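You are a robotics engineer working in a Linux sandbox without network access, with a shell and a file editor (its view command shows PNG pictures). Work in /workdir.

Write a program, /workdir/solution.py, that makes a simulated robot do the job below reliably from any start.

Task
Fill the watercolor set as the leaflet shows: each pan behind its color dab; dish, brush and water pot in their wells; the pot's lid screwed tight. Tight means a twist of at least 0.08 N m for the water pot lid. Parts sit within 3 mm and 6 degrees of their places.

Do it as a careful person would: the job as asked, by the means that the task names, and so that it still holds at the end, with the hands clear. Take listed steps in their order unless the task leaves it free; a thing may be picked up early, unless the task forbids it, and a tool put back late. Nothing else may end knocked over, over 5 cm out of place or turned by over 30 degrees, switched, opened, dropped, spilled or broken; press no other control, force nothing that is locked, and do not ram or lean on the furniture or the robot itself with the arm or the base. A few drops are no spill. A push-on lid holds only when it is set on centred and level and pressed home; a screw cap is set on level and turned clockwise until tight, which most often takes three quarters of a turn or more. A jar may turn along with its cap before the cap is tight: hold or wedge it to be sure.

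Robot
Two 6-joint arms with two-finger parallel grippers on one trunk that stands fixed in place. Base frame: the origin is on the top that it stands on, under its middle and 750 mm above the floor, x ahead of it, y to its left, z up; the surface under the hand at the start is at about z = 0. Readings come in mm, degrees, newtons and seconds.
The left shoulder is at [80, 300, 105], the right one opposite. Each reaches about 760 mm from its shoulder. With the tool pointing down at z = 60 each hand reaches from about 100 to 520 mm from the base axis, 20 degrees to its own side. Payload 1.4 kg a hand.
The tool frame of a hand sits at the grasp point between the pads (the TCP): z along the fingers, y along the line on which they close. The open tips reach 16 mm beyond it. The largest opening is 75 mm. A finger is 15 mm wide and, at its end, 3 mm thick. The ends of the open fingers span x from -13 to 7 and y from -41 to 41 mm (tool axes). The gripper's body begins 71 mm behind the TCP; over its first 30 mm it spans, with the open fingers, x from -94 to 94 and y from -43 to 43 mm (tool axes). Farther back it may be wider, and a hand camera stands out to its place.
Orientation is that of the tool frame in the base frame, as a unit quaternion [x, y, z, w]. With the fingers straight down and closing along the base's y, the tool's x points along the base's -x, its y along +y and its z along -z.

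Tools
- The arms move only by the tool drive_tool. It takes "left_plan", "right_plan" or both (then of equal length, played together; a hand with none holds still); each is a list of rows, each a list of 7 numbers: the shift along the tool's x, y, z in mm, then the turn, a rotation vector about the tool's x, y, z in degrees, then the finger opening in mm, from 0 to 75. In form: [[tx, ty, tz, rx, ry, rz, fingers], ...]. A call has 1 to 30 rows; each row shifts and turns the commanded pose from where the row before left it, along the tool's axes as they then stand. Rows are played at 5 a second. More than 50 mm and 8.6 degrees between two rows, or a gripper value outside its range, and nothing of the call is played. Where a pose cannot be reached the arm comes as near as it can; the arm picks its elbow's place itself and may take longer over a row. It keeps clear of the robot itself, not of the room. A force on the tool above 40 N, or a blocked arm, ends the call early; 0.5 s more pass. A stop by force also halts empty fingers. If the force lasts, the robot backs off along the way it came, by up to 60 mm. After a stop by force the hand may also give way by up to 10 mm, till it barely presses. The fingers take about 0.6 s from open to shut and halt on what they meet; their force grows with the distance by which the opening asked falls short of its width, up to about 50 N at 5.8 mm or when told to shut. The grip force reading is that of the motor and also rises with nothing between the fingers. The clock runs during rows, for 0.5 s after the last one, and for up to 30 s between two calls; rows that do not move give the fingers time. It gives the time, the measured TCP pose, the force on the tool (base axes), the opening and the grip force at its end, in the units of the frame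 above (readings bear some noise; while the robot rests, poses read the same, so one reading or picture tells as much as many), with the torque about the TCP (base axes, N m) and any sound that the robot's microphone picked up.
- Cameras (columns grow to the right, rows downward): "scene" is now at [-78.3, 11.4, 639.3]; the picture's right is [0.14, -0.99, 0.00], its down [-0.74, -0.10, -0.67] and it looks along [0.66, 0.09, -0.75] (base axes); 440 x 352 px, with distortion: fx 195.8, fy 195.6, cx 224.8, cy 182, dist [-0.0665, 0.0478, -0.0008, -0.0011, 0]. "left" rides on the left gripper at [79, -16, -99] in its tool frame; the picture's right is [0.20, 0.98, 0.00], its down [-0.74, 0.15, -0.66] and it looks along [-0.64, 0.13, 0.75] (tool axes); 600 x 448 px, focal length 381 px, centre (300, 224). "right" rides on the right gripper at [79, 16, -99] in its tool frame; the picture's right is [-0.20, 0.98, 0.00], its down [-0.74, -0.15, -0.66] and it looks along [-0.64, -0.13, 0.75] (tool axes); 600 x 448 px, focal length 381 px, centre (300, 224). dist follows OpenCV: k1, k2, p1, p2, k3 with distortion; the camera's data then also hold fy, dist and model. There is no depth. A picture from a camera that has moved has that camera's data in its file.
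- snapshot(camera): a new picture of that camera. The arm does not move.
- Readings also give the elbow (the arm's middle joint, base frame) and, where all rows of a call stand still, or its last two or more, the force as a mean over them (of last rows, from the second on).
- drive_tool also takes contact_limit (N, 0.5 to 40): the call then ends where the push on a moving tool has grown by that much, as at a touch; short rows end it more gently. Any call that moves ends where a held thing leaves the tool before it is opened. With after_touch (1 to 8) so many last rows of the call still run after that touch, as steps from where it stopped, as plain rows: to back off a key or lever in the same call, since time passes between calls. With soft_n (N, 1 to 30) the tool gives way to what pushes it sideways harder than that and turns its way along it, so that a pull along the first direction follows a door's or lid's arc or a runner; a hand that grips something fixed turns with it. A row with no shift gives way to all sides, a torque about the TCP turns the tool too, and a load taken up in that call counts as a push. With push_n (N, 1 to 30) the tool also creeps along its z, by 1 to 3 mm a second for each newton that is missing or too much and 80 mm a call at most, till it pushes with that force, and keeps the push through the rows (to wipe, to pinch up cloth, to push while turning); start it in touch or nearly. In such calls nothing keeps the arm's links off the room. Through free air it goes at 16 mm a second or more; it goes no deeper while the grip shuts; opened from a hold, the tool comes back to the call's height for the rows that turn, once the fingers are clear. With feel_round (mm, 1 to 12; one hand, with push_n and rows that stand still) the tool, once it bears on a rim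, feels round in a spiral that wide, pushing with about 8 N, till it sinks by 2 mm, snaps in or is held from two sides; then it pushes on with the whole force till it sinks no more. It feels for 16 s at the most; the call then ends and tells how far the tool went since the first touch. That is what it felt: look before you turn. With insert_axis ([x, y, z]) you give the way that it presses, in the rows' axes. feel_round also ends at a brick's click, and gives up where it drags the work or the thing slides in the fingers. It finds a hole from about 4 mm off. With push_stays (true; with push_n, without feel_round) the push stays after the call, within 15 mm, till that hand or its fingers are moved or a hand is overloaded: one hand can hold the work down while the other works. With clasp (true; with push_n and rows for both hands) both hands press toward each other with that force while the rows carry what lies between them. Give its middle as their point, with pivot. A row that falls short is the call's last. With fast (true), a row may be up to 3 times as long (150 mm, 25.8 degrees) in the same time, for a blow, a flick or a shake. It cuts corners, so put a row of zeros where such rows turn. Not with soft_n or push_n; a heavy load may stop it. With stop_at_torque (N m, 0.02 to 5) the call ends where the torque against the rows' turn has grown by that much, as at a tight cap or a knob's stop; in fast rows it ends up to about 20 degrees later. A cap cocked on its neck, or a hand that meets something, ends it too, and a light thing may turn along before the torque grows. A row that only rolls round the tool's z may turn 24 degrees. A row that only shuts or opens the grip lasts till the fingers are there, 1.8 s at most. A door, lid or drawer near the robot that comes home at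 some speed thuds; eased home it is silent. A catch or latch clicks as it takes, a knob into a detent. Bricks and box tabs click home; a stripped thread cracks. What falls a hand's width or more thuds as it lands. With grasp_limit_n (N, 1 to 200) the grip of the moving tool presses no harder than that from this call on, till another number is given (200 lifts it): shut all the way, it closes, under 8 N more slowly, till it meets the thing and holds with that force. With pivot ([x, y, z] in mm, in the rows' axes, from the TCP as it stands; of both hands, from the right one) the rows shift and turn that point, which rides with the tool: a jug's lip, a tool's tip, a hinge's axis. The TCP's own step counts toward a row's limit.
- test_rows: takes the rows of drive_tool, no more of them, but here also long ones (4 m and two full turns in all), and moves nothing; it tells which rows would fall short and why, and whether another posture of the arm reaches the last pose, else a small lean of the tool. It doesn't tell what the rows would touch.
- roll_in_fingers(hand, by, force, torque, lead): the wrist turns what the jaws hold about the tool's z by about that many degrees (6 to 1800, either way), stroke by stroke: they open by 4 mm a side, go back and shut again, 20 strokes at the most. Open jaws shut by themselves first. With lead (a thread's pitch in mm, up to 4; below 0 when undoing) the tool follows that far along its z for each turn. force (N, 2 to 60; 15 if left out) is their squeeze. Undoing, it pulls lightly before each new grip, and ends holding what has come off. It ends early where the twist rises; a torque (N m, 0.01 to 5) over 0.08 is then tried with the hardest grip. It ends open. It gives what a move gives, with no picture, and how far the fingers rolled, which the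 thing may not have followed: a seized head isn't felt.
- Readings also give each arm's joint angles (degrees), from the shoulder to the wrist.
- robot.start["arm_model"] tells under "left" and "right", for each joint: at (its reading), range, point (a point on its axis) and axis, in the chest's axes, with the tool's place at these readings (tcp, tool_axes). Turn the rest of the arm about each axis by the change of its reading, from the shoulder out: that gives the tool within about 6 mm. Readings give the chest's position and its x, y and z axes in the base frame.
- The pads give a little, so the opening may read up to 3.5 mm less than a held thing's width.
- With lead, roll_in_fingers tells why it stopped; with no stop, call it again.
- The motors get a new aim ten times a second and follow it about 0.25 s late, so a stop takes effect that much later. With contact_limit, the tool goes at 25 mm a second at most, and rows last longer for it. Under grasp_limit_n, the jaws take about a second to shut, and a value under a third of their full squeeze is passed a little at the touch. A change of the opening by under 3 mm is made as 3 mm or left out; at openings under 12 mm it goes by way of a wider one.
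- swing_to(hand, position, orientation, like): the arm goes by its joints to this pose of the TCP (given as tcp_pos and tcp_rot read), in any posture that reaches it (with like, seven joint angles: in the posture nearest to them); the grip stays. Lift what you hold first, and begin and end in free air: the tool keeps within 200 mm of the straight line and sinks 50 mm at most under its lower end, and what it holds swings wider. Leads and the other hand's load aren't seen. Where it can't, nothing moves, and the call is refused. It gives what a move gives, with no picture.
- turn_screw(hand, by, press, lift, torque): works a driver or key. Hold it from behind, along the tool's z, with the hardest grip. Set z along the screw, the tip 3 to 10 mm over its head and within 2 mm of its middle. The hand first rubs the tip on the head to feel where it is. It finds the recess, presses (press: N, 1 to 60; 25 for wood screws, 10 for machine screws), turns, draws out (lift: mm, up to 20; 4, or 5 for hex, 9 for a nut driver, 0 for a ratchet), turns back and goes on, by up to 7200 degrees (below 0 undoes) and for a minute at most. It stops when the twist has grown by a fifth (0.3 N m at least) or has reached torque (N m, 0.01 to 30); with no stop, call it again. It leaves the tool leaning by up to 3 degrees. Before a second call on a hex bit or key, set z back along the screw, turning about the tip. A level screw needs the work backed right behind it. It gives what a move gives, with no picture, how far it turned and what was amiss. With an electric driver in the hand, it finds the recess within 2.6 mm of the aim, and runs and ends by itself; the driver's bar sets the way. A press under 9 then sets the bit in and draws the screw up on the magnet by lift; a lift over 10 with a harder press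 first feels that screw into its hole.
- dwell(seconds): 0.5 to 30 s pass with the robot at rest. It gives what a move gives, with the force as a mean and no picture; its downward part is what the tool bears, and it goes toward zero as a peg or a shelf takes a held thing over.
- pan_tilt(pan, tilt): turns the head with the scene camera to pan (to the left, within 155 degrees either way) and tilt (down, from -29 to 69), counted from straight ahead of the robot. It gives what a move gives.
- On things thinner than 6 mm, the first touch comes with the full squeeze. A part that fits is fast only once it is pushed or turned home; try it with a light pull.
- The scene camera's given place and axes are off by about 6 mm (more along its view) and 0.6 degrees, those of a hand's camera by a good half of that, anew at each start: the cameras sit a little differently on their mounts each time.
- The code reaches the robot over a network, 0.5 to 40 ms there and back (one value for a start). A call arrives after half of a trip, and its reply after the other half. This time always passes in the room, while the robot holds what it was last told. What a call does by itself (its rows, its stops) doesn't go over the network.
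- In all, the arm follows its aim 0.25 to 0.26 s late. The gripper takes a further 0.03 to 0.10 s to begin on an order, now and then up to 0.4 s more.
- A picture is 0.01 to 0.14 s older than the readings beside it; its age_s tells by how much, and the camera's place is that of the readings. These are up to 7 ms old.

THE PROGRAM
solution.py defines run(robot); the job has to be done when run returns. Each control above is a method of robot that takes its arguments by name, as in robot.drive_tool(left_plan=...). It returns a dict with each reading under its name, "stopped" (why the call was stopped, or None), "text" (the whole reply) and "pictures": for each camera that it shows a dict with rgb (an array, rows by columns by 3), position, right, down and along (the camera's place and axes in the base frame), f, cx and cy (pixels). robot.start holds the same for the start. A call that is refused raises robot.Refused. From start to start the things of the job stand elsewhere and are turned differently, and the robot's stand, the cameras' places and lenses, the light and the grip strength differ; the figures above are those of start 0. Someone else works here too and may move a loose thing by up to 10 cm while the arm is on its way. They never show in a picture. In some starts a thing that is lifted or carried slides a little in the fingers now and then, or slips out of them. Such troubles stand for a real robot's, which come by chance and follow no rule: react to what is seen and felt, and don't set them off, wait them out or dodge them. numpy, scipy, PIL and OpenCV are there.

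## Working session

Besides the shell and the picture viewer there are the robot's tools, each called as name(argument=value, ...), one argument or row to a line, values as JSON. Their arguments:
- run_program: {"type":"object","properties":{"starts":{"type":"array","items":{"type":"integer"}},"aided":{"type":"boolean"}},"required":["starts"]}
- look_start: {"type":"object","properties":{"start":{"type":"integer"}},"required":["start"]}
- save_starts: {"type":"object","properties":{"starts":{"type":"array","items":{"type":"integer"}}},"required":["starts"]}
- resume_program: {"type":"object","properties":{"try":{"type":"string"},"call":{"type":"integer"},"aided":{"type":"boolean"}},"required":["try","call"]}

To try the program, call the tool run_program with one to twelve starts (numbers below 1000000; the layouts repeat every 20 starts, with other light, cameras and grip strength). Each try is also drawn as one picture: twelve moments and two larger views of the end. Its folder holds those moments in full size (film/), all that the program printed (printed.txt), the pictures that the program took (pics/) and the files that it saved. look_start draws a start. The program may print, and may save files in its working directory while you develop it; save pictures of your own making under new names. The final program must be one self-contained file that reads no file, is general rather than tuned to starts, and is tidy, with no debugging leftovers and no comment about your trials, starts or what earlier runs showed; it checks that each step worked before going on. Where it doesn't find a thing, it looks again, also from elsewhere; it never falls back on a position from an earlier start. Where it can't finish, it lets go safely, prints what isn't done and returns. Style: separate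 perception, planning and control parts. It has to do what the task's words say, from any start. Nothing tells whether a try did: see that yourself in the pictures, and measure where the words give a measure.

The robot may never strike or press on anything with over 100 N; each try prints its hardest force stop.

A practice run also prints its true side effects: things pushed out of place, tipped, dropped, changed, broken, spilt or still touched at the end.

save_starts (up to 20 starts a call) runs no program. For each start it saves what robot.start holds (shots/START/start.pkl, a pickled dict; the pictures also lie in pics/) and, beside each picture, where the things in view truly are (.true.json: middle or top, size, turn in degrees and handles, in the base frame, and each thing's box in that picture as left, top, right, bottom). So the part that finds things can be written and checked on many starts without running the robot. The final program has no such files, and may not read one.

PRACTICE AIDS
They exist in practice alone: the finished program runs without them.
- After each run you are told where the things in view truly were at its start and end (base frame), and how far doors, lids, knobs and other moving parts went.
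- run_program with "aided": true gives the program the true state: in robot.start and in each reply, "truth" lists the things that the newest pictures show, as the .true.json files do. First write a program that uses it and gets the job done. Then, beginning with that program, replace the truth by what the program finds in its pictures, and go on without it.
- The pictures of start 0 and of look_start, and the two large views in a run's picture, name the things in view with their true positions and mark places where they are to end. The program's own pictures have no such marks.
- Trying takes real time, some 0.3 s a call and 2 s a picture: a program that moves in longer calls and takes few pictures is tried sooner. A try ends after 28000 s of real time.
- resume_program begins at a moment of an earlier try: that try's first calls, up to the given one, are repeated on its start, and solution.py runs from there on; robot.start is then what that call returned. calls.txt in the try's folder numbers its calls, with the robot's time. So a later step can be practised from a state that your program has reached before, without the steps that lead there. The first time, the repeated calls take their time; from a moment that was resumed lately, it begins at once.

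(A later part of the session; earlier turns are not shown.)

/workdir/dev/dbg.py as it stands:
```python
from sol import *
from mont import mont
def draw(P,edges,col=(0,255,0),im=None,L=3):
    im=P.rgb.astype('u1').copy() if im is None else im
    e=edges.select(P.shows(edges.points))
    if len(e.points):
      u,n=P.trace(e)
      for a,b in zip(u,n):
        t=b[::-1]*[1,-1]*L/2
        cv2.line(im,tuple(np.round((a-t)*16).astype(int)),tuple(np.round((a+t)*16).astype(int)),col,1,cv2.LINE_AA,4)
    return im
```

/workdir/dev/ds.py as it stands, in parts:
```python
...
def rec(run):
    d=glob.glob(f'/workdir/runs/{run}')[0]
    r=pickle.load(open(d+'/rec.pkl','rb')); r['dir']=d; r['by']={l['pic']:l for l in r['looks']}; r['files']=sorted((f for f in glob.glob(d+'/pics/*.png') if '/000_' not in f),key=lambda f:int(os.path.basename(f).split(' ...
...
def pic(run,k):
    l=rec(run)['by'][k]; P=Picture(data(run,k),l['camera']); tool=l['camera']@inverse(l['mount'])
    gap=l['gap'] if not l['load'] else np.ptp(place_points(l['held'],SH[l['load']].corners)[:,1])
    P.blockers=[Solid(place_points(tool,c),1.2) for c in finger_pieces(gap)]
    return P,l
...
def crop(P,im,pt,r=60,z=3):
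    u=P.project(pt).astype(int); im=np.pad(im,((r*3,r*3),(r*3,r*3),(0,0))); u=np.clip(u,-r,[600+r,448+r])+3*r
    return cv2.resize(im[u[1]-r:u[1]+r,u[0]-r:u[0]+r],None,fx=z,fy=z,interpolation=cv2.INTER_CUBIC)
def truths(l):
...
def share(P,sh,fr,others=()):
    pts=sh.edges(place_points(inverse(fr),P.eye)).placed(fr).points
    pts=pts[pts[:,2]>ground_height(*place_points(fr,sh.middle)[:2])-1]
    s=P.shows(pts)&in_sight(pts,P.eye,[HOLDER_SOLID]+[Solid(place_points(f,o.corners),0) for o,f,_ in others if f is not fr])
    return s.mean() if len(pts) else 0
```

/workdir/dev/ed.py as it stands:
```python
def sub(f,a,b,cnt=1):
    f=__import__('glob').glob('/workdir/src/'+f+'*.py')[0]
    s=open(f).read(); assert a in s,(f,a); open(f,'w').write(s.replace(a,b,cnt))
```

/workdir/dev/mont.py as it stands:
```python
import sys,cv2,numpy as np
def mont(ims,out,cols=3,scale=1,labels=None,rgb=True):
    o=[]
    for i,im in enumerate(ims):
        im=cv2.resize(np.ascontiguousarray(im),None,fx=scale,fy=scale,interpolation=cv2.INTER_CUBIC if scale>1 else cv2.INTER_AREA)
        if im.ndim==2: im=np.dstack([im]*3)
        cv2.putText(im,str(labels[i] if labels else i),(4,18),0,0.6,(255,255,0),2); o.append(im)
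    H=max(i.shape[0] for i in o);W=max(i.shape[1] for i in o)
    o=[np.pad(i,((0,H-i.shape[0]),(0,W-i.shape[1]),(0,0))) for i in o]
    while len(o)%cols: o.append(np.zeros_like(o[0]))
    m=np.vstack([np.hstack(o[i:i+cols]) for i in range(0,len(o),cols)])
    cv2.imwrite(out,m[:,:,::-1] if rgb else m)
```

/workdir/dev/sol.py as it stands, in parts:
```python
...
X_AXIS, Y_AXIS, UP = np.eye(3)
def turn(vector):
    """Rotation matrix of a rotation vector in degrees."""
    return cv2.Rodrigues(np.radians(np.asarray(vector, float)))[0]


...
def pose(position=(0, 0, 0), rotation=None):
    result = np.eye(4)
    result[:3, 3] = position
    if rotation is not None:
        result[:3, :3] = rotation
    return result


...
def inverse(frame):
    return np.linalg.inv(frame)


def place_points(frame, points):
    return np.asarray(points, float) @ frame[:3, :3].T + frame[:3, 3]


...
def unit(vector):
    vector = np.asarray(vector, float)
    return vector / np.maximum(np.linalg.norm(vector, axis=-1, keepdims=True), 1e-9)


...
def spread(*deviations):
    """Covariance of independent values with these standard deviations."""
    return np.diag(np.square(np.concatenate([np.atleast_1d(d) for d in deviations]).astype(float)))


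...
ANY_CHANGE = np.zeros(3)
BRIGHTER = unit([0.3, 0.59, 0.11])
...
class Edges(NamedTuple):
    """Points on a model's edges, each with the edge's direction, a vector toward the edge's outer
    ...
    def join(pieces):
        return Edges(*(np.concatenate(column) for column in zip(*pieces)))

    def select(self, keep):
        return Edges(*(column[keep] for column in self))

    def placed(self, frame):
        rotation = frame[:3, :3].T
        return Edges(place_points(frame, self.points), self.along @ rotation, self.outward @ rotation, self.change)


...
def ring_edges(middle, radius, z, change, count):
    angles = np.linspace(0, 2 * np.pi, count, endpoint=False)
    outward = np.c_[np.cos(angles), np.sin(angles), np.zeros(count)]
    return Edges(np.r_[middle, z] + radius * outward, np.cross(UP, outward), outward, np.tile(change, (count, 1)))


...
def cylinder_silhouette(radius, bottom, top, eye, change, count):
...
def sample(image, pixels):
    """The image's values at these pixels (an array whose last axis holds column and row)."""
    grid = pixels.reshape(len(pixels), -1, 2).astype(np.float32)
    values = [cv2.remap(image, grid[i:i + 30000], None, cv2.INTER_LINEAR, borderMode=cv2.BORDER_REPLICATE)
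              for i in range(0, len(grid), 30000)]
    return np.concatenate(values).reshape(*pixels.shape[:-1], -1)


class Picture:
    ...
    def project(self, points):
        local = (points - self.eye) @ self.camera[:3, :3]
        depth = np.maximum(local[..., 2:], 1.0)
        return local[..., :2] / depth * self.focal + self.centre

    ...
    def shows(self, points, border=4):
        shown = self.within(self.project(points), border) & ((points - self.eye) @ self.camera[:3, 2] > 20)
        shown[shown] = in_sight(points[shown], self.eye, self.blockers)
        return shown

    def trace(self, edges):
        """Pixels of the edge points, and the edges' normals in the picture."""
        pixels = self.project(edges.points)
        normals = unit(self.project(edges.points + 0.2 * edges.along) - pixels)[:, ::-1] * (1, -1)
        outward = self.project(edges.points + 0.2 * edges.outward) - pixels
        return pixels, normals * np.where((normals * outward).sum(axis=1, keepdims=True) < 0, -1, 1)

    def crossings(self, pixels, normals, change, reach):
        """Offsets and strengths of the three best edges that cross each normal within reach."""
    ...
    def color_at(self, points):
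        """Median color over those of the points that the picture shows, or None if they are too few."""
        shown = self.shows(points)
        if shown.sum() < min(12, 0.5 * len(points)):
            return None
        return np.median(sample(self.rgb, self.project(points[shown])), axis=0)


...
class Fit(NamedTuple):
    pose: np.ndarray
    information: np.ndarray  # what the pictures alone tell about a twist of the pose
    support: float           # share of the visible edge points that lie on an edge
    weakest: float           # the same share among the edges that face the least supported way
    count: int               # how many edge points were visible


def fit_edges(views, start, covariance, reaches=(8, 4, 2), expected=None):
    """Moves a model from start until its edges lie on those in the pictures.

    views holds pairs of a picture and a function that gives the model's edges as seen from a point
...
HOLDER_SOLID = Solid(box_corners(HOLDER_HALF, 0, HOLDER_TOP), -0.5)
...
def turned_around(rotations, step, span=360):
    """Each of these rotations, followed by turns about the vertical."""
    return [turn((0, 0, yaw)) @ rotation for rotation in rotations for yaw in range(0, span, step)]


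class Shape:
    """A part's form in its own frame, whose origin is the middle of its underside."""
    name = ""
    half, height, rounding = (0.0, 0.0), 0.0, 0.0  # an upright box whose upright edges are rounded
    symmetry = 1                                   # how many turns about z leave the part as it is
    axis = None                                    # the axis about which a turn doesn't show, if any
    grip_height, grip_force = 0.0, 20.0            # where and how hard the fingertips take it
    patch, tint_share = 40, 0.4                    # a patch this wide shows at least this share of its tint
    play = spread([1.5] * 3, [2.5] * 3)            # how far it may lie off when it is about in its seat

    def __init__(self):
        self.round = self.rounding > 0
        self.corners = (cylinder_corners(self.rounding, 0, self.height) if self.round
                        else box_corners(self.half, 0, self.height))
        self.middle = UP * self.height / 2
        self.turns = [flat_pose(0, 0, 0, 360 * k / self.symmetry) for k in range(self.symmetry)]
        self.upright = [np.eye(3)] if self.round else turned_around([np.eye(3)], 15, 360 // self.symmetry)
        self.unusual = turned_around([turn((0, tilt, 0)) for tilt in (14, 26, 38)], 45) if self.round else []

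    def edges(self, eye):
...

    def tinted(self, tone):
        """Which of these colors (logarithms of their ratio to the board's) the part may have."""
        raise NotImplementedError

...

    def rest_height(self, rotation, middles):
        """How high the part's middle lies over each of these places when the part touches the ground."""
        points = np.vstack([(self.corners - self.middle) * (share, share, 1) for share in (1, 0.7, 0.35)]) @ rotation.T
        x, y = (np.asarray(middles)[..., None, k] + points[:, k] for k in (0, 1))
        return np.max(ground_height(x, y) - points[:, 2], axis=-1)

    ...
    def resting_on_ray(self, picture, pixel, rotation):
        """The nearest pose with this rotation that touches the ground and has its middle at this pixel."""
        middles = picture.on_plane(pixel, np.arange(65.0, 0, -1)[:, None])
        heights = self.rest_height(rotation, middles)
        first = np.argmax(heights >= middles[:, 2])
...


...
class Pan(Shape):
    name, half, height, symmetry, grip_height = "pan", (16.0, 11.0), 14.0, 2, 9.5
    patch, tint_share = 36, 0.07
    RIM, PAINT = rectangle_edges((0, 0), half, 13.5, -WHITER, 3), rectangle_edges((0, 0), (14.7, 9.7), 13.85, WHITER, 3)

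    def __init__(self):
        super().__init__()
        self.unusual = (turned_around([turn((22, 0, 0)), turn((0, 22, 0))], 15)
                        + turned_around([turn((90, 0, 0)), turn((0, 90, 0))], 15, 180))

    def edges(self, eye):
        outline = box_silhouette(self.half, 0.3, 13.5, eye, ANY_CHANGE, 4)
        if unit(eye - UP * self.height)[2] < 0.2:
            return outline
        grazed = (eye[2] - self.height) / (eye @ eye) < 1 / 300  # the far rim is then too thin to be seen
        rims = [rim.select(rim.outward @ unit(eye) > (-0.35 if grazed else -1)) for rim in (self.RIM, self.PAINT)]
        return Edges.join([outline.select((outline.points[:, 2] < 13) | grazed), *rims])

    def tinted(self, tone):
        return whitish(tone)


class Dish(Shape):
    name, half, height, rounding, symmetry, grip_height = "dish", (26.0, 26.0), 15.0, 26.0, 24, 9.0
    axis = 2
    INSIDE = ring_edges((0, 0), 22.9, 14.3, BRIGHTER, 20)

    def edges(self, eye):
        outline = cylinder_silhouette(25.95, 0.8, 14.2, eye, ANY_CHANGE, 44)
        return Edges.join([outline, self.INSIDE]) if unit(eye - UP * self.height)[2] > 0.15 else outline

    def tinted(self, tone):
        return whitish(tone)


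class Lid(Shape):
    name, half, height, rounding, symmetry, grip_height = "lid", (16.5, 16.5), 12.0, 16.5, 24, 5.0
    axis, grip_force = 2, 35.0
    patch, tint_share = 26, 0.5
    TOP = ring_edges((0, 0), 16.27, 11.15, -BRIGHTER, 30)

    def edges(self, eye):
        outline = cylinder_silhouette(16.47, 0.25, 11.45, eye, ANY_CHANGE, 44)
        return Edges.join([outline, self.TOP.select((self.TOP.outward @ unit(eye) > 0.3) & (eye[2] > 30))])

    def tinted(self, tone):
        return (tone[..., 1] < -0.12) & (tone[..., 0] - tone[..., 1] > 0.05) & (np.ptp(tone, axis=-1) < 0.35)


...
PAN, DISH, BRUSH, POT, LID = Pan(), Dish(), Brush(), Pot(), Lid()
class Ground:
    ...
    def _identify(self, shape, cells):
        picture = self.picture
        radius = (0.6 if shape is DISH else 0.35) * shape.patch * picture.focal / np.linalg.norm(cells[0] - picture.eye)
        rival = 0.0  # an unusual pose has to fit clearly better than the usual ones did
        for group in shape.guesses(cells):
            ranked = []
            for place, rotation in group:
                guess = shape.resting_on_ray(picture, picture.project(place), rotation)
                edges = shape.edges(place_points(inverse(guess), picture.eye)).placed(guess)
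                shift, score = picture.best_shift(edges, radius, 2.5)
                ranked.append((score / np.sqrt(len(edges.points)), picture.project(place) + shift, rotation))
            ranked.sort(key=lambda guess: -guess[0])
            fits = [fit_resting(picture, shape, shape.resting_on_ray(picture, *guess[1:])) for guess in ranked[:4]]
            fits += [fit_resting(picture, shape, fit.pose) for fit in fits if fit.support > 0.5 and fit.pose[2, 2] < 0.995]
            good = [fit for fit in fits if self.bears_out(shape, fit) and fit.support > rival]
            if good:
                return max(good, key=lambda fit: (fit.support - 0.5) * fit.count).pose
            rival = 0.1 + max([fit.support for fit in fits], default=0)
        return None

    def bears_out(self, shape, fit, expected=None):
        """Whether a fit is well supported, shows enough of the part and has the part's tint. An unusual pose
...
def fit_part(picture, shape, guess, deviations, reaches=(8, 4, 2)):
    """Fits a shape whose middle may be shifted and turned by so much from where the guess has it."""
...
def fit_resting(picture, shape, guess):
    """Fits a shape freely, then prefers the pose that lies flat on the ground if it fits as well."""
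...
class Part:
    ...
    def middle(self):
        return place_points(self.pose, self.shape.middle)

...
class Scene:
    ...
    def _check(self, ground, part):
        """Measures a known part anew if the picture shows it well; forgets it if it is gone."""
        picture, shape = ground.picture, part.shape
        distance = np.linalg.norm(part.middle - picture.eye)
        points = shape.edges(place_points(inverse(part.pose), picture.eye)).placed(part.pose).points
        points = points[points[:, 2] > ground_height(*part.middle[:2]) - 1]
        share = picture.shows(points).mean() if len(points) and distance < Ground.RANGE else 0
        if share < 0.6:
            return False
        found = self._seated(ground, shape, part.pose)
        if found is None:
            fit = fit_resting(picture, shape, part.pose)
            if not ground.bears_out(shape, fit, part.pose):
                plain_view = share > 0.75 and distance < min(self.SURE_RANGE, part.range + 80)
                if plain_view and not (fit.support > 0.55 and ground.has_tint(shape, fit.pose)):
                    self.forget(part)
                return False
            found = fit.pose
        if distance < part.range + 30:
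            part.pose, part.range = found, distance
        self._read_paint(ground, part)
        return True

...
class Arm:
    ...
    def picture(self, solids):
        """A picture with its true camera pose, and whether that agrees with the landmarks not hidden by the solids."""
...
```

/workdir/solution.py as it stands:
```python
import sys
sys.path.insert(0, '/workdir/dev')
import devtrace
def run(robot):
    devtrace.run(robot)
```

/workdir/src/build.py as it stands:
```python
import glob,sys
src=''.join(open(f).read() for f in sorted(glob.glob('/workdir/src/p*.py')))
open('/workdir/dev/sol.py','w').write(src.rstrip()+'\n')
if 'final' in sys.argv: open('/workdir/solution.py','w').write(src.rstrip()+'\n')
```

```bash
cd /workdir/dev; ls ../runs | tr '\n' ' ' | tail -c 1200; cat > t22.py <<'E'
# contrast of the marked face, for parts whose true tilt is 0 or 180
import sys
from ds import *
HOLLOW=ring_edges((0,0),13.6,0.2,BRIGHTER,20)
def contrast(P,fr,mark):
    e=mark.placed(fr); e=e.select(P.shows(e.points))
    if len(e.points)<0.4*len(mark.points): return None
    px,n=P.trace(e); off,st=P.crossings(px,n,e.change,2.0)
    lum=sample(P.rgb,px[:,None]).mean(axis=-1)[:,0]
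    s=st[:,0]/(lum+10)
    return np.percentile(s,[30,50,70]).tolist()+[np.median(st[:,0])]
rows=[]
for run in sys.argv[1:]:
    r=rec(run)
    for l in r['looks'][::2] if '025' not in run else r['looks']:
        if l['truth'] is None or l['origin'] is None: continue
        try: P,l=pic(run,l['pic'])
        except Exception: continue
        T=truths(l)
        P.blockers+= [HOLDER_SOLID]
        for i,(sh,fr,tilt) in enumerate(T):
            if sh not in (PAN,DISH,LID) or tilt not in (0,180): continue
            mid=place_points(fr,sh.middle); d=np.linalg.norm(mid-P.eye)
            if d>300 or mid[2]>34 and sh is not LID or share(P,sh,fr,T)<0.85: continue
            if l['load']==sh.name and np.linalg.norm(mid-(l['camera']@inverse(l['mount']))[:3,3])<30: continue
            f=fit_part(P,sh,fr,spread([1]*3,[1,1,2]),(4,2)); 
            if f.support<0.45: continue
            fr=f.pose; facing=unit(P.eye-place_points(fr,UP*sh.height))[2]
            c=contrast(P,fr@LID_FLIP if False else (fr@pose(UP*12,turn((180,0,0))) if sh is LID else fr),{PAN:PAN.PAINT,DISH:DISH.INSIDE,LID:HOLLOW}[sh])
            if c is None: continue
            col=P.color_at(place_points(fr,np.array([[x,y,sh.height] for x in (-8,-3,3,8) for y in (-5,0,5)],float)))
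            rows.append((run,l['pic'],sh.name,tilt,d,facing,f.support,c,col,mid))
pickle.dump(rows,open(f'face_{os.getpid()}.pkl','wb'))
E
rm -f face_*.pkl; R=$(ls ../runs | grep -E "^(016|017|024|025)|^018_start7[56]"); echo $R | wc -w; (python3 t22.py $(echo "$R" | sed -n '1~2p') & python3 t22.py $(echo "$R" | sed -n '2~2p'); wait); python3 - <<'E'
import pickle,glob,numpy as np
np.set_printoptions(precision=3,suppress=True,linewidth=200)
rows=sum((pickle.load(open(f,'rb')) for f in glob.glob('face_*.pkl')),[])
for name in ('pan','dish','lid'):
  for tilt in (0,180):
    for lo,hi in ((0.3,0.6),(0.6,1.1)):
      for dl,dh in ((0,210),(210,300)):
        c=np.array([r[7] for r in rows if r[2]==name and r[3]==tilt and lo<=r[5]<hi and dl<=r[4]<dh])
        if len(c): print(name,tilt,lo,dl,len(c),'median-contrast pct 0,1,5,50,95,99,100',np.percentile(c[:,1],[0,1,5,50,95,99,100]),'p70',np.percentile(c[:,2],[0,1,99,100]))
E
```

```text
002_start1 003_start0 004_start0 004_start13 004_start15 005_start9 006_start0 007_start0 008_start0 009_start0 010_start0 011_start0 011_start1 011_start2 011_start5 012_start2 013_start1 013_start13 013_start2 013_start5 014_start0 014_start13 015_start1 015_start14 015_start5 015_start7 016_start23 016_start27 016_start34 016_start35 017_start40 017_start44 017_start46 017_start48 017_start49 017_start50 017_start51 017_start52 017_start56 017_start57 017_start58 017_start59 018_start60 018_start64 018_start67 018_start70 018_start75 018_start76 023_start100 023_start110 023_start67 023_start74 024_start102 024_start118 024_start119 024_start123 024_start139 024_start74 025_start110 025_start119 025_start60 27
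pan 0 0.3 0 27 median-contrast pct 0,1,5,50,95,99,100 [0.108 0.114 0.136 0.28  0.55  0.616 0.637] p70 [0.149 0.152 0.66  0.678]
pan 0 0.3 210 264 median-contrast pct 0,1,5,50,95,99,100 [0.025 0.033 0.074 0.294 0.636 0.735 0.8  ] p70 [0.043 0.053 0.854 0.89 ]
pan 0 0.6 0 1934 median-contrast pct 0,1,5,50,95,99,100 [0.037 0.103 0.137 0.402 0.911 1.282 1.931] p70 [0.094 0.128 1.548 2.659]
pan 0 0.6 210 936 median-contrast pct 0,1,5,50,95,99,100 [0.026 0.088 0.123 0.386 0.857 1.117 1.51 ] p70 [0.059 0.115 1.372 1.874]
pan 180 0.3 210 1 median-contrast pct 0,1,5,50,95,99,100 [0.024 0.024 0.024 0.024 0.024 0.024 0.024] p70 [0.033 0.033 0.033 0.033]
pan 180 0.6 0 24 median-contrast pct 0,1,5,50,95,99,100 [0.006 0.007 0.007 0.014 0.023 0.024 0.025] p70 [0.01  0.011 0.064 0.065]
pan 180 0.6 210 27 median-contrast pct 0,1,5,50,95,99,100 [0.001 0.002 0.005 0.011 0.024 0.032 0.035] p70 [0.003 0.004 0.043 0.043]
dish 0 0.3 0 1 median-contrast pct 0,1,5,50,95,99,100 [0.234 0.234 0.234 0.234 0.234 0.234 0.234] p70 [0.261 0.261 0.261 0.261]
dish 0 0.3 210 14 median-contrast pct 0,1,5,50,95,99,100 [0.055 0.057 0.062 0.09  0.175 0.225 0.237] p70 [0.093 0.094 0.338 0.35 ]
dish 0 0.6 0 86 median-contrast pct 0,1,5,50,95,99,100 [0.001 0.002 0.042 0.135 0.249 0.265 0.286] p70 [0.013 0.025 0.386 0.396]
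dish 0 0.6 210 21 median-contrast pct 0,1,5,50,95,99,100 [0.031 0.036 0.056 0.163 0.226 0.246 0.251] p70 [0.076 0.085 0.389 0.394]
dish 180 0.6 0 1 median-contrast pct 0,1,5,50,95,99,100 [0.003 0.003 0.003 0.003 0.003 0.003 0.003] p70 [0.004 0.004 0.004 0.004]
dish 180 0.6 210 1 median-contrast pct 0,1,5,50,95,99,100 [0.003 0.003 0.003 0.003 0.003 0.003 0.003] p70 [0.004 0.004 0.004 0.004]
lid 0 0.3 210 9 median-contrast pct 0,1,5,50,95,99,100 [0.    0.    0.    0.008 0.081 0.115 0.123] p70 [0.    0.001 0.587 0.619]
lid 0 0.6 0 40 median-contrast pct 0,1,5,50,95,99,100 [0.    0.    0.001 0.011 0.025 0.028 0.028] p70 [0.005 0.005 0.035 0.036]
lid 0 0.6 210 37 median-contrast pct 0,1,5,50,95,99,100 [0.    0.    0.    0.008 0.02  0.026 0.029] p70 [0.004 0.004 0.04  0.041]
lid 180 0.6 0 2 median-contrast pct 0,1,5,50,95,99,100 [0.381 0.382 0.384 0.411 0.438 0.441 0.441] p70 [0.478 0.478 0.506 0.506]
lid 180 0.6 210 4 median-contrast pct 0,1,5,50,95,99,100 [0.343 0.343 0.344 0.388 0.451 0.455 0.456] p70 [0.371 0.373 0.501 0.502]
```

```bash
cd /workdir/dev; python3 - <<'E'
from ds import *
rows=sum((pickle.load(open(f,'rb')) for f in glob.glob('face_*.pkl')),[])
ims=[];labs=[]
for r in rows:
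    if r[3]==0 and ((r[2]=='pan' and r[7][1]<0.06) or (r[2]=='dish' and r[7][1]<0.05) or (r[2]=='lid' and r[7][1]>0.03)):
        print(r[0],r[1],r[2],round(r[4]),round(r[5],2),round(r[6],2),np.round(r[7],3),r[8])
        P,l=pic(r[0],r[1]); ims.append(crop(P,P.rgb.astype('u1'),r[9],70 if r[2]=='dish' else 35,1.5 if r[2]=='dish' else 3)); labs.append(f'{r[0][-3:]} {r[1]} {r[7][1]:.3f}')
mont(ims,'../v/a.png',8,1,labs)
E
```

```text
017_start58 97 dish 176 0.83 0.81 [0.01 0.04 0.15 9.68] [254.24 254.18 249.07]
017_start58 99 dish 205 0.88 0.82 [ 0.    0.05  0.16 12.63] [254.19 253.19 246.63]
024_start102 121 pan 266 0.59 0.92 [0.02 0.05 0.07 8.58] [226.32 183.69 132.66]
024_start102 123 pan 274 0.57 0.84 [0.02 0.05 0.05 8.55] [248.51 217.48  80.58]
024_start119 91 lid 289 0.49 0.94 [0.02 0.12 0.62 7.65] [60.29 53.03 50.94]
024_start139 105 pan 273 0.58 0.89 [0.01 0.04 0.05 7.56] [246.78 226.01 180.36]
024_start139 107 pan 279 0.56 0.86 [0.   0.04 0.05 7.57] [242.06 233.87 122.63]
024_start139 109 pan 272 0.58 0.91 [ 0.01  0.05  0.06 10.87] [254.97 234.56 187.12]
024_start139 111 pan 279 0.56 0.86 [0.02 0.03 0.04 6.31] [245.38 236.08 123.43]
025_start60 28 dish 201 0.99 0.79 [0.   0.   0.03 0.54] [255.   255.   254.99]
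025_start60 29 dish 201 0.99 0.76 [0.   0.   0.01 0.35] [255.   254.92 254.69]
025_start60 38 dish 172 0.92 0.79 [0.   0.   0.08 1.16] [254.84 254.58 254.43]
025_start60 49 pan 276 0.16 0.85 [0.   0.05 0.14 9.09] [217.72 223.53 255.  ]
025_start60 52 dish 192 0.87 0.82 [ 0.    0.04  0.09 10.32] [254.24 253.46 252.35]
025_start60 65 pan 230 0.11 0.93 [0.   0.05 0.11 8.43] [225.93 220.29 176.35]
016_start27 107 pan 275 0.58 0.85 [0.   0.03 0.05 3.98] [190.81 163.42 132.79]
016_start27 109 pan 283 0.55 0.8 [0.04 0.04 0.06 7.14] [207.82 185.95  67.39]
017_start59 23 dish 223 0.77 0.93 [0.03 0.03 0.08 7.63] [228.43 228.49 223.13]
017_start59 95 pan 276 0.61 0.81 [0.   0.03 0.07 5.19] [225.25 199.74 147.18]
017_start59 97 pan 241 0.63 0.83 [0.04 0.04 0.06 8.74] [244.12 228.99  97.96]
024_start74 25 pan 294 0.55 0.78 [0.01 0.03 0.05 5.56] [244.6  237.14 133.51]
024_start74 123 pan 275 0.62 0.9 [ 0.02  0.06  0.07 10.12] [212.19 192.86 157.05]
024_start74 125 pan 278 0.55 0.89 [0.01 0.05 0.09 8.84] [215.73 145.09 188.18]
025_start119 47 pan 284 0.21 0.68 [0.   0.03 0.09 2.99] [155.83  75.84  75.28]
025_start119 47 pan 282 0.21 0.57 [0. 0. 0. 0.] [154.28 148.27 185.59]
025_start119 87 pan 192 0.94 0.57 [0.01 0.04 0.52 2.83] [102.29  66.81 112.25]
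025_start119 87 pan 213 0.84 0.6 [0.01 0.06 0.35 3.63] [ 57.69 120.1  115.  ]
025_start119 87 pan 186 0.97 0.59 [0.01 0.05 0.83 3.49] [49.   42.5  39.27]
025_start119 90 pan 216 0.09 0.89 [0.   0.01 0.09 1.25] [218.4  204.34 156.44]
```

View /workdir/v/a.png

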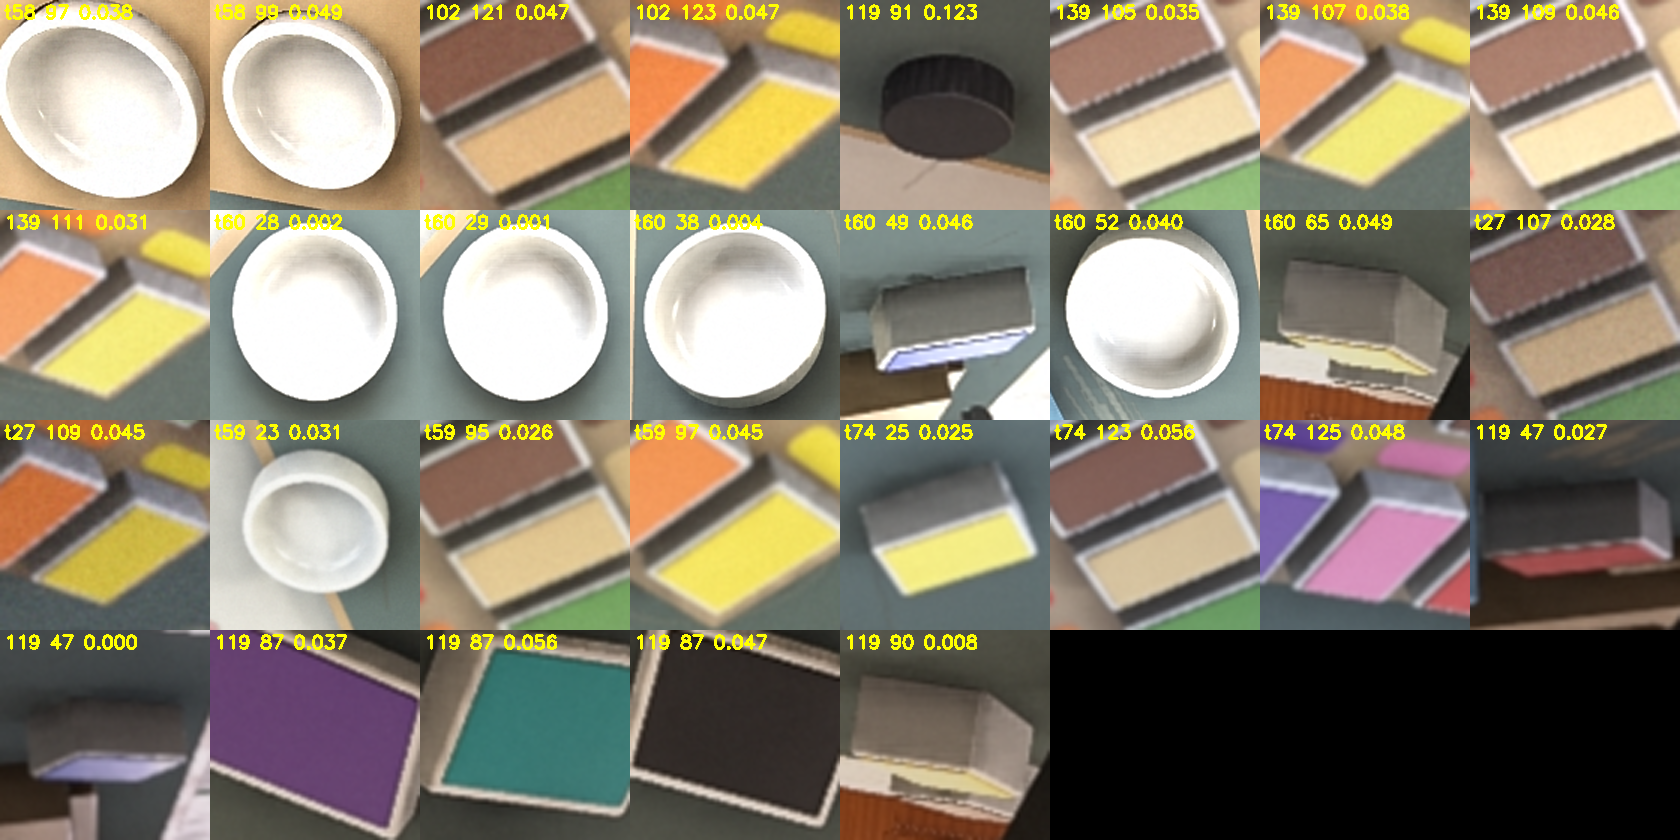

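```bash
cd /workdir/dev; cp -r ../src ../src_bak_023; python3 - <<'E'
from ed import sub
sub('p4','''    play = spread([1.5] * 3, [2.5] * 3)            # how far it may lie off when it is about in its seat
''','''    play = spread([1.5] * 3, [2.5] * 3)            # how far it may lie off when it is about in its seat
    mark, mark_contrast = None, 0.0                # an inner edge that tells its top from its underside
''')
sub('p4','''        self.unusual = turned_around([turn((0, tilt, 0)) for tilt in (14, 26, 38)], 45) if self.round else []
''','''        self.unusual = (turned_around([turn((0, tilt, 0)) for tilt in (14, 26, 38)], 45)
                        + turned_around([turn((0, 90, 0))], 15, 180))
        self.flipped = pose(UP * self.height, turn((180, 0, 0)))
''')
sub('p4','''    def rest_height(self, rotation, middles):''','''    def right_way_up(self, picture, fit):
        """The fit, turned over if the face that the picture shows is not the one that it should show."""
        if self.mark is None:
            return fit
        side = np.sign(self.mark.points[0, 2] - self.middle[2])
        view = place_points(inverse(fit.pose), picture.eye) - self.middle
        expected = view[2] * side > 0
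        mark = self.mark.placed(fit.pose if expected else fit.pose @ self.flipped)
        mark = mark.select(picture.shows(mark.points))
        if abs(view[2]) - self.height / 2 < (view @ view) / 380 or len(mark.points) < 0.6 * len(self.mark.points):
            return fit
        pixels, normals = picture.trace(mark)
        contrasts = picture.crossings(pixels, normals, mark.change, 2)[1][:, 0] / (sample(picture.rgb, pixels).mean(axis=1) + 10)
        seen = contrasts.clip(0, 0.15).mean() > self.mark_contrast
        return fit if seen == expected else fit_resting(picture, self, fit.pose @ self.flipped)

    def rest_height(self, rotation, middles):''')
sub('p4','''WHITER, 3)

    def __init__(self):
        super().__init__()
        self.unusual = (turned_around([turn((22''','''WHITER, 3)
    mark, mark_contrast = PAINT, 0.055

    def __init__(self):
        super().__init__()
        self.unusual = (turned_around([turn((22''')
sub('p4','''    INSIDE = ring_edges((0, 0), 22.9, 14.3, BRIGHTER, 20)
''','''    mark, mark_contrast = ring_edges((0, 0), 22.9, 14.3, BRIGHTER, 20), 0.018
''')
sub('p4','[outline, self.INSIDE]','[outline, self.mark]')
sub('p4','''-BRIGHTER, 30)

    def edges(self, eye):
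        outline = cylinder_silhouette(16.47, 0.25, 11.45, eye, ANY_CHANGE, 44)
''','''-BRIGHTER, 30)
    mark, mark_contrast = ring_edges((0, 0), 13.6, 0.2, BRIGHTER, 20), 0.08

    def edges(self, eye):
        outline = cylinder_silhouette(16.47, 0.25, 11.45, eye, ANY_CHANGE, 44)
        if unit(eye)[2] < -0.3:
            return Edges.join([outline, self.mark])
''')
sub('p4','''    def tinted(self, tone):
        red, green, blue = np.moveaxis(tone, -1, 0)''','''    def right_way_up(self, picture, fit):
        """The body is nearly a cube, so the neck is tried on each of its faces."""
        if fit.pose[2, 2] > 0.99 and fit.support > 0.85:
            return fit
        body, fits = pose(UP * self.SHOULDER / 2), []
        for vector in ((90, 0, 0), (-90, 0, 0), (0, 90, 0), (0, -90, 0), (180, 0, 0)):
            other = fit.pose @ body @ pose(rotation=turn(vector)) @ inverse(body)
            pixel = picture.project(place_points(other, self.middle))
            fits.append(fit_resting(picture, self, self.resting_on_ray(picture, pixel, other[:3, :3])))
        best = max(fits, key=lambda other: other.merit)
        return best if best.merit > fit.merit + 1 else fit

    def tinted(self, tone):
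        red, green, blue = np.moveaxis(tone, -1, 0)''')
sub('p1','''    count: int               # how many edge points were visible
''','''    count: int               # how many edge points were visible

    @property
    def merit(self):
        return (self.support - 0.5) * self.count
''')
sub('p4','''            good = [fit for fit in fits if self.bears_out(shape, fit) and fit.support > rival]
            if good:
                return max(good, key=lambda fit: (fit.support - 0.5) * fit.count).pose
''','''            fits = [shape.right_way_up(picture, fit) for fit in fits if fit.support > 0.45]
            good = [fit for fit in fits if self.bears_out(shape, fit) and fit.support > rival]
            if good:
                return max(good, key=lambda fit: fit.merit).pose
''')
sub('p5','''            fit = fit_resting(picture, shape, part.pose)
''','''            fit = fit_resting(picture, shape, part.pose)
            if fit.support > 0.45:
                fit = shape.right_way_up(picture, fit)
''')
E
cd ..; python3 src/build.py; cd dev; cat t14.py
```

```text
# detection from scratch vs truth
from ds import *
import sys,time,collections
cnt=collections.Counter(); t0=time.time()
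step=int(sys.argv[1])
for f in sorted(sum([glob.glob(f'/workdir/runs/{p}/rec.pkl') for p in sys.argv[2:]],[])):
    run=f.split('/')[-2]; r=rec(run); allT={}
    for l in r['looks'][4::step]:
        if l['origin'] is None or not l['truth'] or l['load']: continue
        T=truths(l); eye=l['camera'][:3,3]
        P,_=pic(run,l['pic']); g=Ground(P,l['board']); P0,_=pic(run,l['pic'])
        want=[(sh,fr,tilt) for sh,fr,tilt in T if np.linalg.norm(place_points(fr,sh.middle)-eye)<275 and share(P0,sh,fr,T)>0.9 and ground_height(*fr[:2,3])<25]
        if not any(sh is not PAN and sh is not BRUSH for sh,_,_ in want): continue
        sc=Scene(); sc.observe(g)
        for sh,fr,tilt in want:
            m=place_points(fr,sh.middle); ok=any(p.shape is sh and np.linalg.norm(p.middle-m)<6 and abs(angle_between(p.pose[:3,2],UP)-tilt)<12 for p in sc.parts)
            cnt[sh.name,tilt>5,ok]+=1
            if not ok: print('miss',run,l['pic'],sh.name,m,tilt,f'd{np.linalg.norm(m-eye):.0f}')
        for p in sc.parts:
            if not any(sh is p.shape and np.linalg.norm(place_points(fr,sh.middle)-p.middle)<9 for sh,fr,_ in T): print('false',run,l['pic'],p.shape.name,p.middle,p.pose[:3,2]); cnt['false']+=1
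    rec.cache_clear()
print(sorted(cnt.items(),key=str),time.time()-t0)
```

```bash
cd /workdir/dev; sed -i 's/if not any(sh is not PAN and sh is not BRUSH for sh,_,_ in want): continue/if not any(tilt>5 or (sh is not PAN and sh is not BRUSH and "025" not in run and "018" not in run) for sh,_,tilt in want): continue/' t14.py; sed -i "s/if not ok: print('miss',run,l\['pic'\],sh.name,m,tilt,f'd{np.linalg.norm(m-eye):.0f}')/if not ok: print('miss',run,l['pic'],sh.name,m,tilt,f'd{np.linalg.norm(m-eye):.0f}',[(round(np.linalg.norm(p.middle-m)),round(angle_between(p.pose[:3,2],UP))) for p in sc.parts if p.shape is sh and np.linalg.norm(p.middle-m)<25])/; s/cnt\[sh.name,tilt>5,ok\]/cnt[sh.name,int(round(tilt\/45)*45),ok]/" t14.py; (python3 t14.py 1 025_start60 025_start110 > /tmp/a.txt &  python3 t14.py 1 025_start119 > /tmp/b.txt; wait); cat /tmp/a.txt /tmp/b.txt | cut -c1-420
```

```text
miss 025_start110 73 water pot [ -15. -240.   30.] 90 d238 []
miss 025_start110 77 pan [-16. 361.  23.] 90 d171 []
false 025_start110 77 pan [138.47 609.16   7.06] [-0. -0.  1.]
miss 025_start110 80 pan [-16. 361.  23.] 90 d224 [(16, 87)]
false 025_start110 80 pan [-16.32 352.34  35.99] [1.   0.   0.04]
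miss 025_start110 81 pan [-16. 361.  23.] 90 d220 []
miss 025_start110 85 pan [-66. 360.  23.] 90 d171 []
miss 025_start110 85 pan [ 15. 255.  19.] 0 d267 [(11, 0)]
false 025_start110 85 dish [ 43.94 366.69  19.04] [ 0.07 -0.03  1.  ]
false 025_start110 85 dish [ 58.11 245.23  24.02] [0.11 0.01 0.99]
false 025_start110 85 pan [ 25.56 252.6   19.37] [0. 0. 1.]
miss 025_start110 89 pan [-66. 360.  23.] 90 d225 []
miss 025_start110 89 pan [-16. 361.  23.] 90 d207 []
miss 025_start110 90 pan [-66. 360.  23.] 90 d253 []
miss 025_start110 93 pan [-67. 361.  19.] 180 d167 [(2, 0)]
miss 025_start110 93 pan [ 15. 255.  19.] 0 d262 [(14, 8)]
false 025_start110 93 pan [ 93.09 335.25  19.22] [0.05 0.05 1.  ]
false 025_start110 93 pan [  0.8  253.7   20.31] [ 0.13 -0.01  0.99]
miss 025_start110 97 pan [-16. 361.  23.] 90 d209 []
miss 025_start110 98 pan [-67. 361.  19.] 180 d260 [(1, 0)]
miss 025_start60 32 water pot [   5. -272.   33.] 0 d227 [(2, 84)]
false 025_start60 32 lid [  78.97 -212.6    20.57] [-0.04 -0.01  1.  ]
miss 025_start60 33 lid [  33. -360.   29.] 90 d212 []
miss 025_start60 36 lid [  33. -360.   29.] 90 d209 []
miss 025_start60 39 pan [ -65. -190.   19.] 0 d253 []
miss 025_start60 39 pan [  78. -210.   19.] 0 d258 [(11, 4)]
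false 025_start60 39 pan [  76.25 -199.59   19.28] [0.04 0.04 1.  ]
miss 025_start60 49 water pot [ -14. -304.   33.] 180 d160 [(7, 7)]
false 025_start60 49 pan [ -78.1  -306.     18.81] [0.01 0.13 0.99]
false 025_start60 49 pan [ -69.24 -145.76   24.01] [0. 0. 1.]
miss 025_start60 50 lid [  33. -360.   29.] 90 d184 []
miss 025_start60 66 pan [-68. 362.  23.] 90 d168 []
false 025_start60 66 pan [130.16 254.36  19.42] [-0.1  -0.06  0.99]
false 025_start60 66 pan [122.87 598.94   5.76] [-0.03  0.13  0.99]
miss 025_start60 67 pan [ 27. 270.  19.] 0 d255 []
false 025_start60 67 lid [ 23.51 270.55  30.48] [0.61 0.06 0.79]
miss 025_start60 71 pan [-68. 362.  23.] 90 d210 []
miss 025_start60 74 pan [-63. 361.  19.] 180 d168 [(2, 0)]
miss 025_start60 74 pan [ 27. 270.  19.] 0 d266 []
false 025_start60 74 pan [ 37.16 446.63  18.16] [0.   0.04 1.  ]
false 025_start60 74 pan [220.92 608.94   3.14] [0.09 0.03 1.  ]
false 025_start60 74 pan [219.63 586.27   4.17] [0.07 0.03 1.  ]
miss 025_start60 75 pan [ 27. 270.  19.] 0 d258 []
false 025_start60 75 lid [ 24.75 271.92  29.28] [0.6  0.06 0.79]
[('false', 18), (('dish', 0, True), 3), (('lid', 0, True), 1), (('lid', 90, False), 3), (('lid', 90, True), 9), (('pan', 0, False), 7), (('pan', 0, True), 82), (('pan', 180, False), 3), (('pan', 180, True), 28), (('pan', 90, False), 10), (('pan', 90, True), 18), (('water pot', 0, False), 1), (('water pot', 0, True), 2), (('water pot', 180, False), 1), (('water pot', 180, True), 5), (('water pot', 90, False), 1), (('w
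miss 025_start119 33 lid [  36. -359.   29.] 90 d156 [(6, 78)]
miss 025_start119 34 lid [  36. -359.   29.] 90 d214 []
miss 025_start119 35 lid [  36. -359.   29.] 90 d201 []
miss 025_start119 36 lid [  36. -359.   29.] 90 d213 []
miss 025_start119 37 lid [  36. -359.   29.] 90 d208 []
miss 025_start119 38 lid [  36. -359.   29.] 90 d203 []
miss 025_start119 41 water pot [  36. -256.   33.] 0 d257 []
miss 025_start119 41 lid [  36. -361.   18.] 180 d156 [(6, 1)]
false 025_start119 41 lid [  87.26 -224.22   24.69] [-0.01 -0.03  1.  ]
false 025_start119 41 pan [ -88.59 -313.25   20.08] [-0.1   0.1   0.99]
miss 025_start119 50 dish [ -65. -360.   38.] 90 d195 []
miss 025_start119 51 dish [ -65. -360.   38.] 90 d243 []
miss 025_start119 55 dish [ -65. -360.   38.] 90 d163 []
miss 025_start119 55 lid [  36. -361.   18.] 180 d205 [(1, 0)]
miss 025_start119 64 dish [ -65. -298.   20.] 180 d188 []
miss 025_start119 67 pan [  15. -190.   19.] 0 d184 []
miss 025_start119 75 pan [-17. 359.  23.] 90 d158 []
false 025_start119 75 pan [ 76.42 352.15  21.01] [0.04 0.08 1.  ]
false 025_start119 75 pan [159.19 237.9   21.4 ] [0.04 0.02 1.  ]
miss 025_start119 77 pan [-17. 359.  23.] 90 d213 []
miss 025_start119 79 pan [-17. 359.  23.] 90 d217 [(7, 90)]
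miss 025_start119 80 pan [-17. 359.  23.] 90 d208 []
miss 025_start119 87 pan [-66. 299.  23.] 90 d223 []
miss 025_start119 88 pan [-66. 299.  23.] 90 d189 []
miss 025_start119 91 pan [-67. 360.  19.] 180 d154 []
miss 025_start119 91 pan [ 15. 255.  19.] 0 d250 [(10, 5)]
false 025_start119 91 pan [ 20.79 247.97  16.31] [ 0.08 -0.03  1.  ]
false 025_start119 91 pan [127.3 244.6  19. ] [0.03 0.06 1.  ]
false 025_start119 91 pan [107.24 324.01  20.49] [-0.    0.04  1.  ]
false 025_start119 91 pan [344.72 218.11  -1.74] [-0.07  0.06  1.  ]
[('false', 8), (('dish', 0, True), 2), (('dish', 180, False), 1), (('dish', 180, True), 1), (('dish', 90, False), 3), (('dish', 90, True), 4), (('lid', 180, False), 2), (('lid', 180, True), 6), (('lid', 90, False), 6), (('lid', 90, True), 1), (('pan', 0, False), 2), (('pan', 0, True), 36), (('pan', 180, False), 1), (('pan', 180, True), 5), (('pan', 90, False), 6), (('pan', 90, True), 12), (('water pot', 0, False), 1)
```

```bash
cd /workdir/dev; cat t15.py; python3 t15.py 025_start110:77 025_start110:85 025_start110:93 025_start60:74 025_start60:49 025_start119:91 025_start60:33 025_start119:35 025_start119:50
```

```text
from ds import *
import sys
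ims=[];nm=[]
for a in sys.argv[1:]:
    run,k=a.split(':'); k=int(k)
    P,l=pic(run,k); g=Ground(P,l['board']); sc=Scene(); sc.observe(g)
    ims.append(overlay(P,[(p.shape,p.pose) for p in sc.parts])); nm.append(a)
    print(a,[(p.shape.name,p.middle.round(0),round(angle_between(p.pose[:3,2],UP))) for p in sc.parts])
mont(ims,'/workdir/v/a.png',min(3,len(ims)),1,nm)
025_start110:77 [('pan', array([ 16., 254.,  19.]), 0), ('pan', array([ 17., 320.,  19.]), 1), ('pan', array([ 83., 330.,  19.]), 0), ('pan', array([ 99., 189.,  19.]), 0), ('pan', array([ 97., 254.,  19.]), 0), ('pan', array([138., 609.,   7.]), 0)]
025_start110:85 [('dish', array([ 44., 367.,  19.]), 4), ('dish', array([ 58., 245.,  24.]), 7), ('pan', array([ 26., 253.,  19.]), 0), ('pan', array([-64., 254.,  19.]), 0), ('pan', array([ 17., 320.,  19.]), 0)]
025_start110:93 [('pan', array([ 93., 335.,  19.]), 4), ('pan', array([  1., 254.,  20.]), 8), ('pan', array([-64., 254.,  19.]), 0), ('pan', array([ 17., 320.,  19.]), 0), ('pan', array([ 96., 255.,  19.]), 0), ('pan', array([-66., 360.,  19.]), 0), ('pan', array([ 99., 188.,  19.]), 0)]
025_start60:74 [('pan', array([-63., 254.,  18.]), 6), ('pan', array([ 37., 447.,  18.]), 2), ('pan', array([221., 609.,   3.]), 5), ('pan', array([103., 192.,  20.]), 3), ('pan', array([220., 586.,   4.]), 5), ('pan', array([ 20., 320.,  19.]), 0), ('pan', array([-61., 361.,  19.]), 0)]
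025_start60:49 [('water pot', array([ -14., -302.,   40.]), 7), ('lid', array([  33., -361.,   29.]), 90), ('pan', array([ -78., -306.,   19.]), 8), ('pan', array([  79., -208.,   19.]), 0), ('pan', array([ -69., -146.,   24.]), 0)]
025_start119:91 [('pan', array([ 21., 248.,  16.]), 5), ('pan', array([127., 245.,  19.]), 4), ('pan', array([107., 324.,  20.]), 3), ('pan', array([ 14., 320.,  20.]), 1), ('pan', array([101., 188.,  19.]), 0), ('pan', array([345., 218.,  -2.]), 5)]
025_start60:33 []
025_start119:35 [('dish', array([-102., -303.,   20.]), 0), ('pan', array([  15., -189.,   19.]), 0)]
025_start119:50 [('pan', array([  15., -190.,   19.]), 0)]
```

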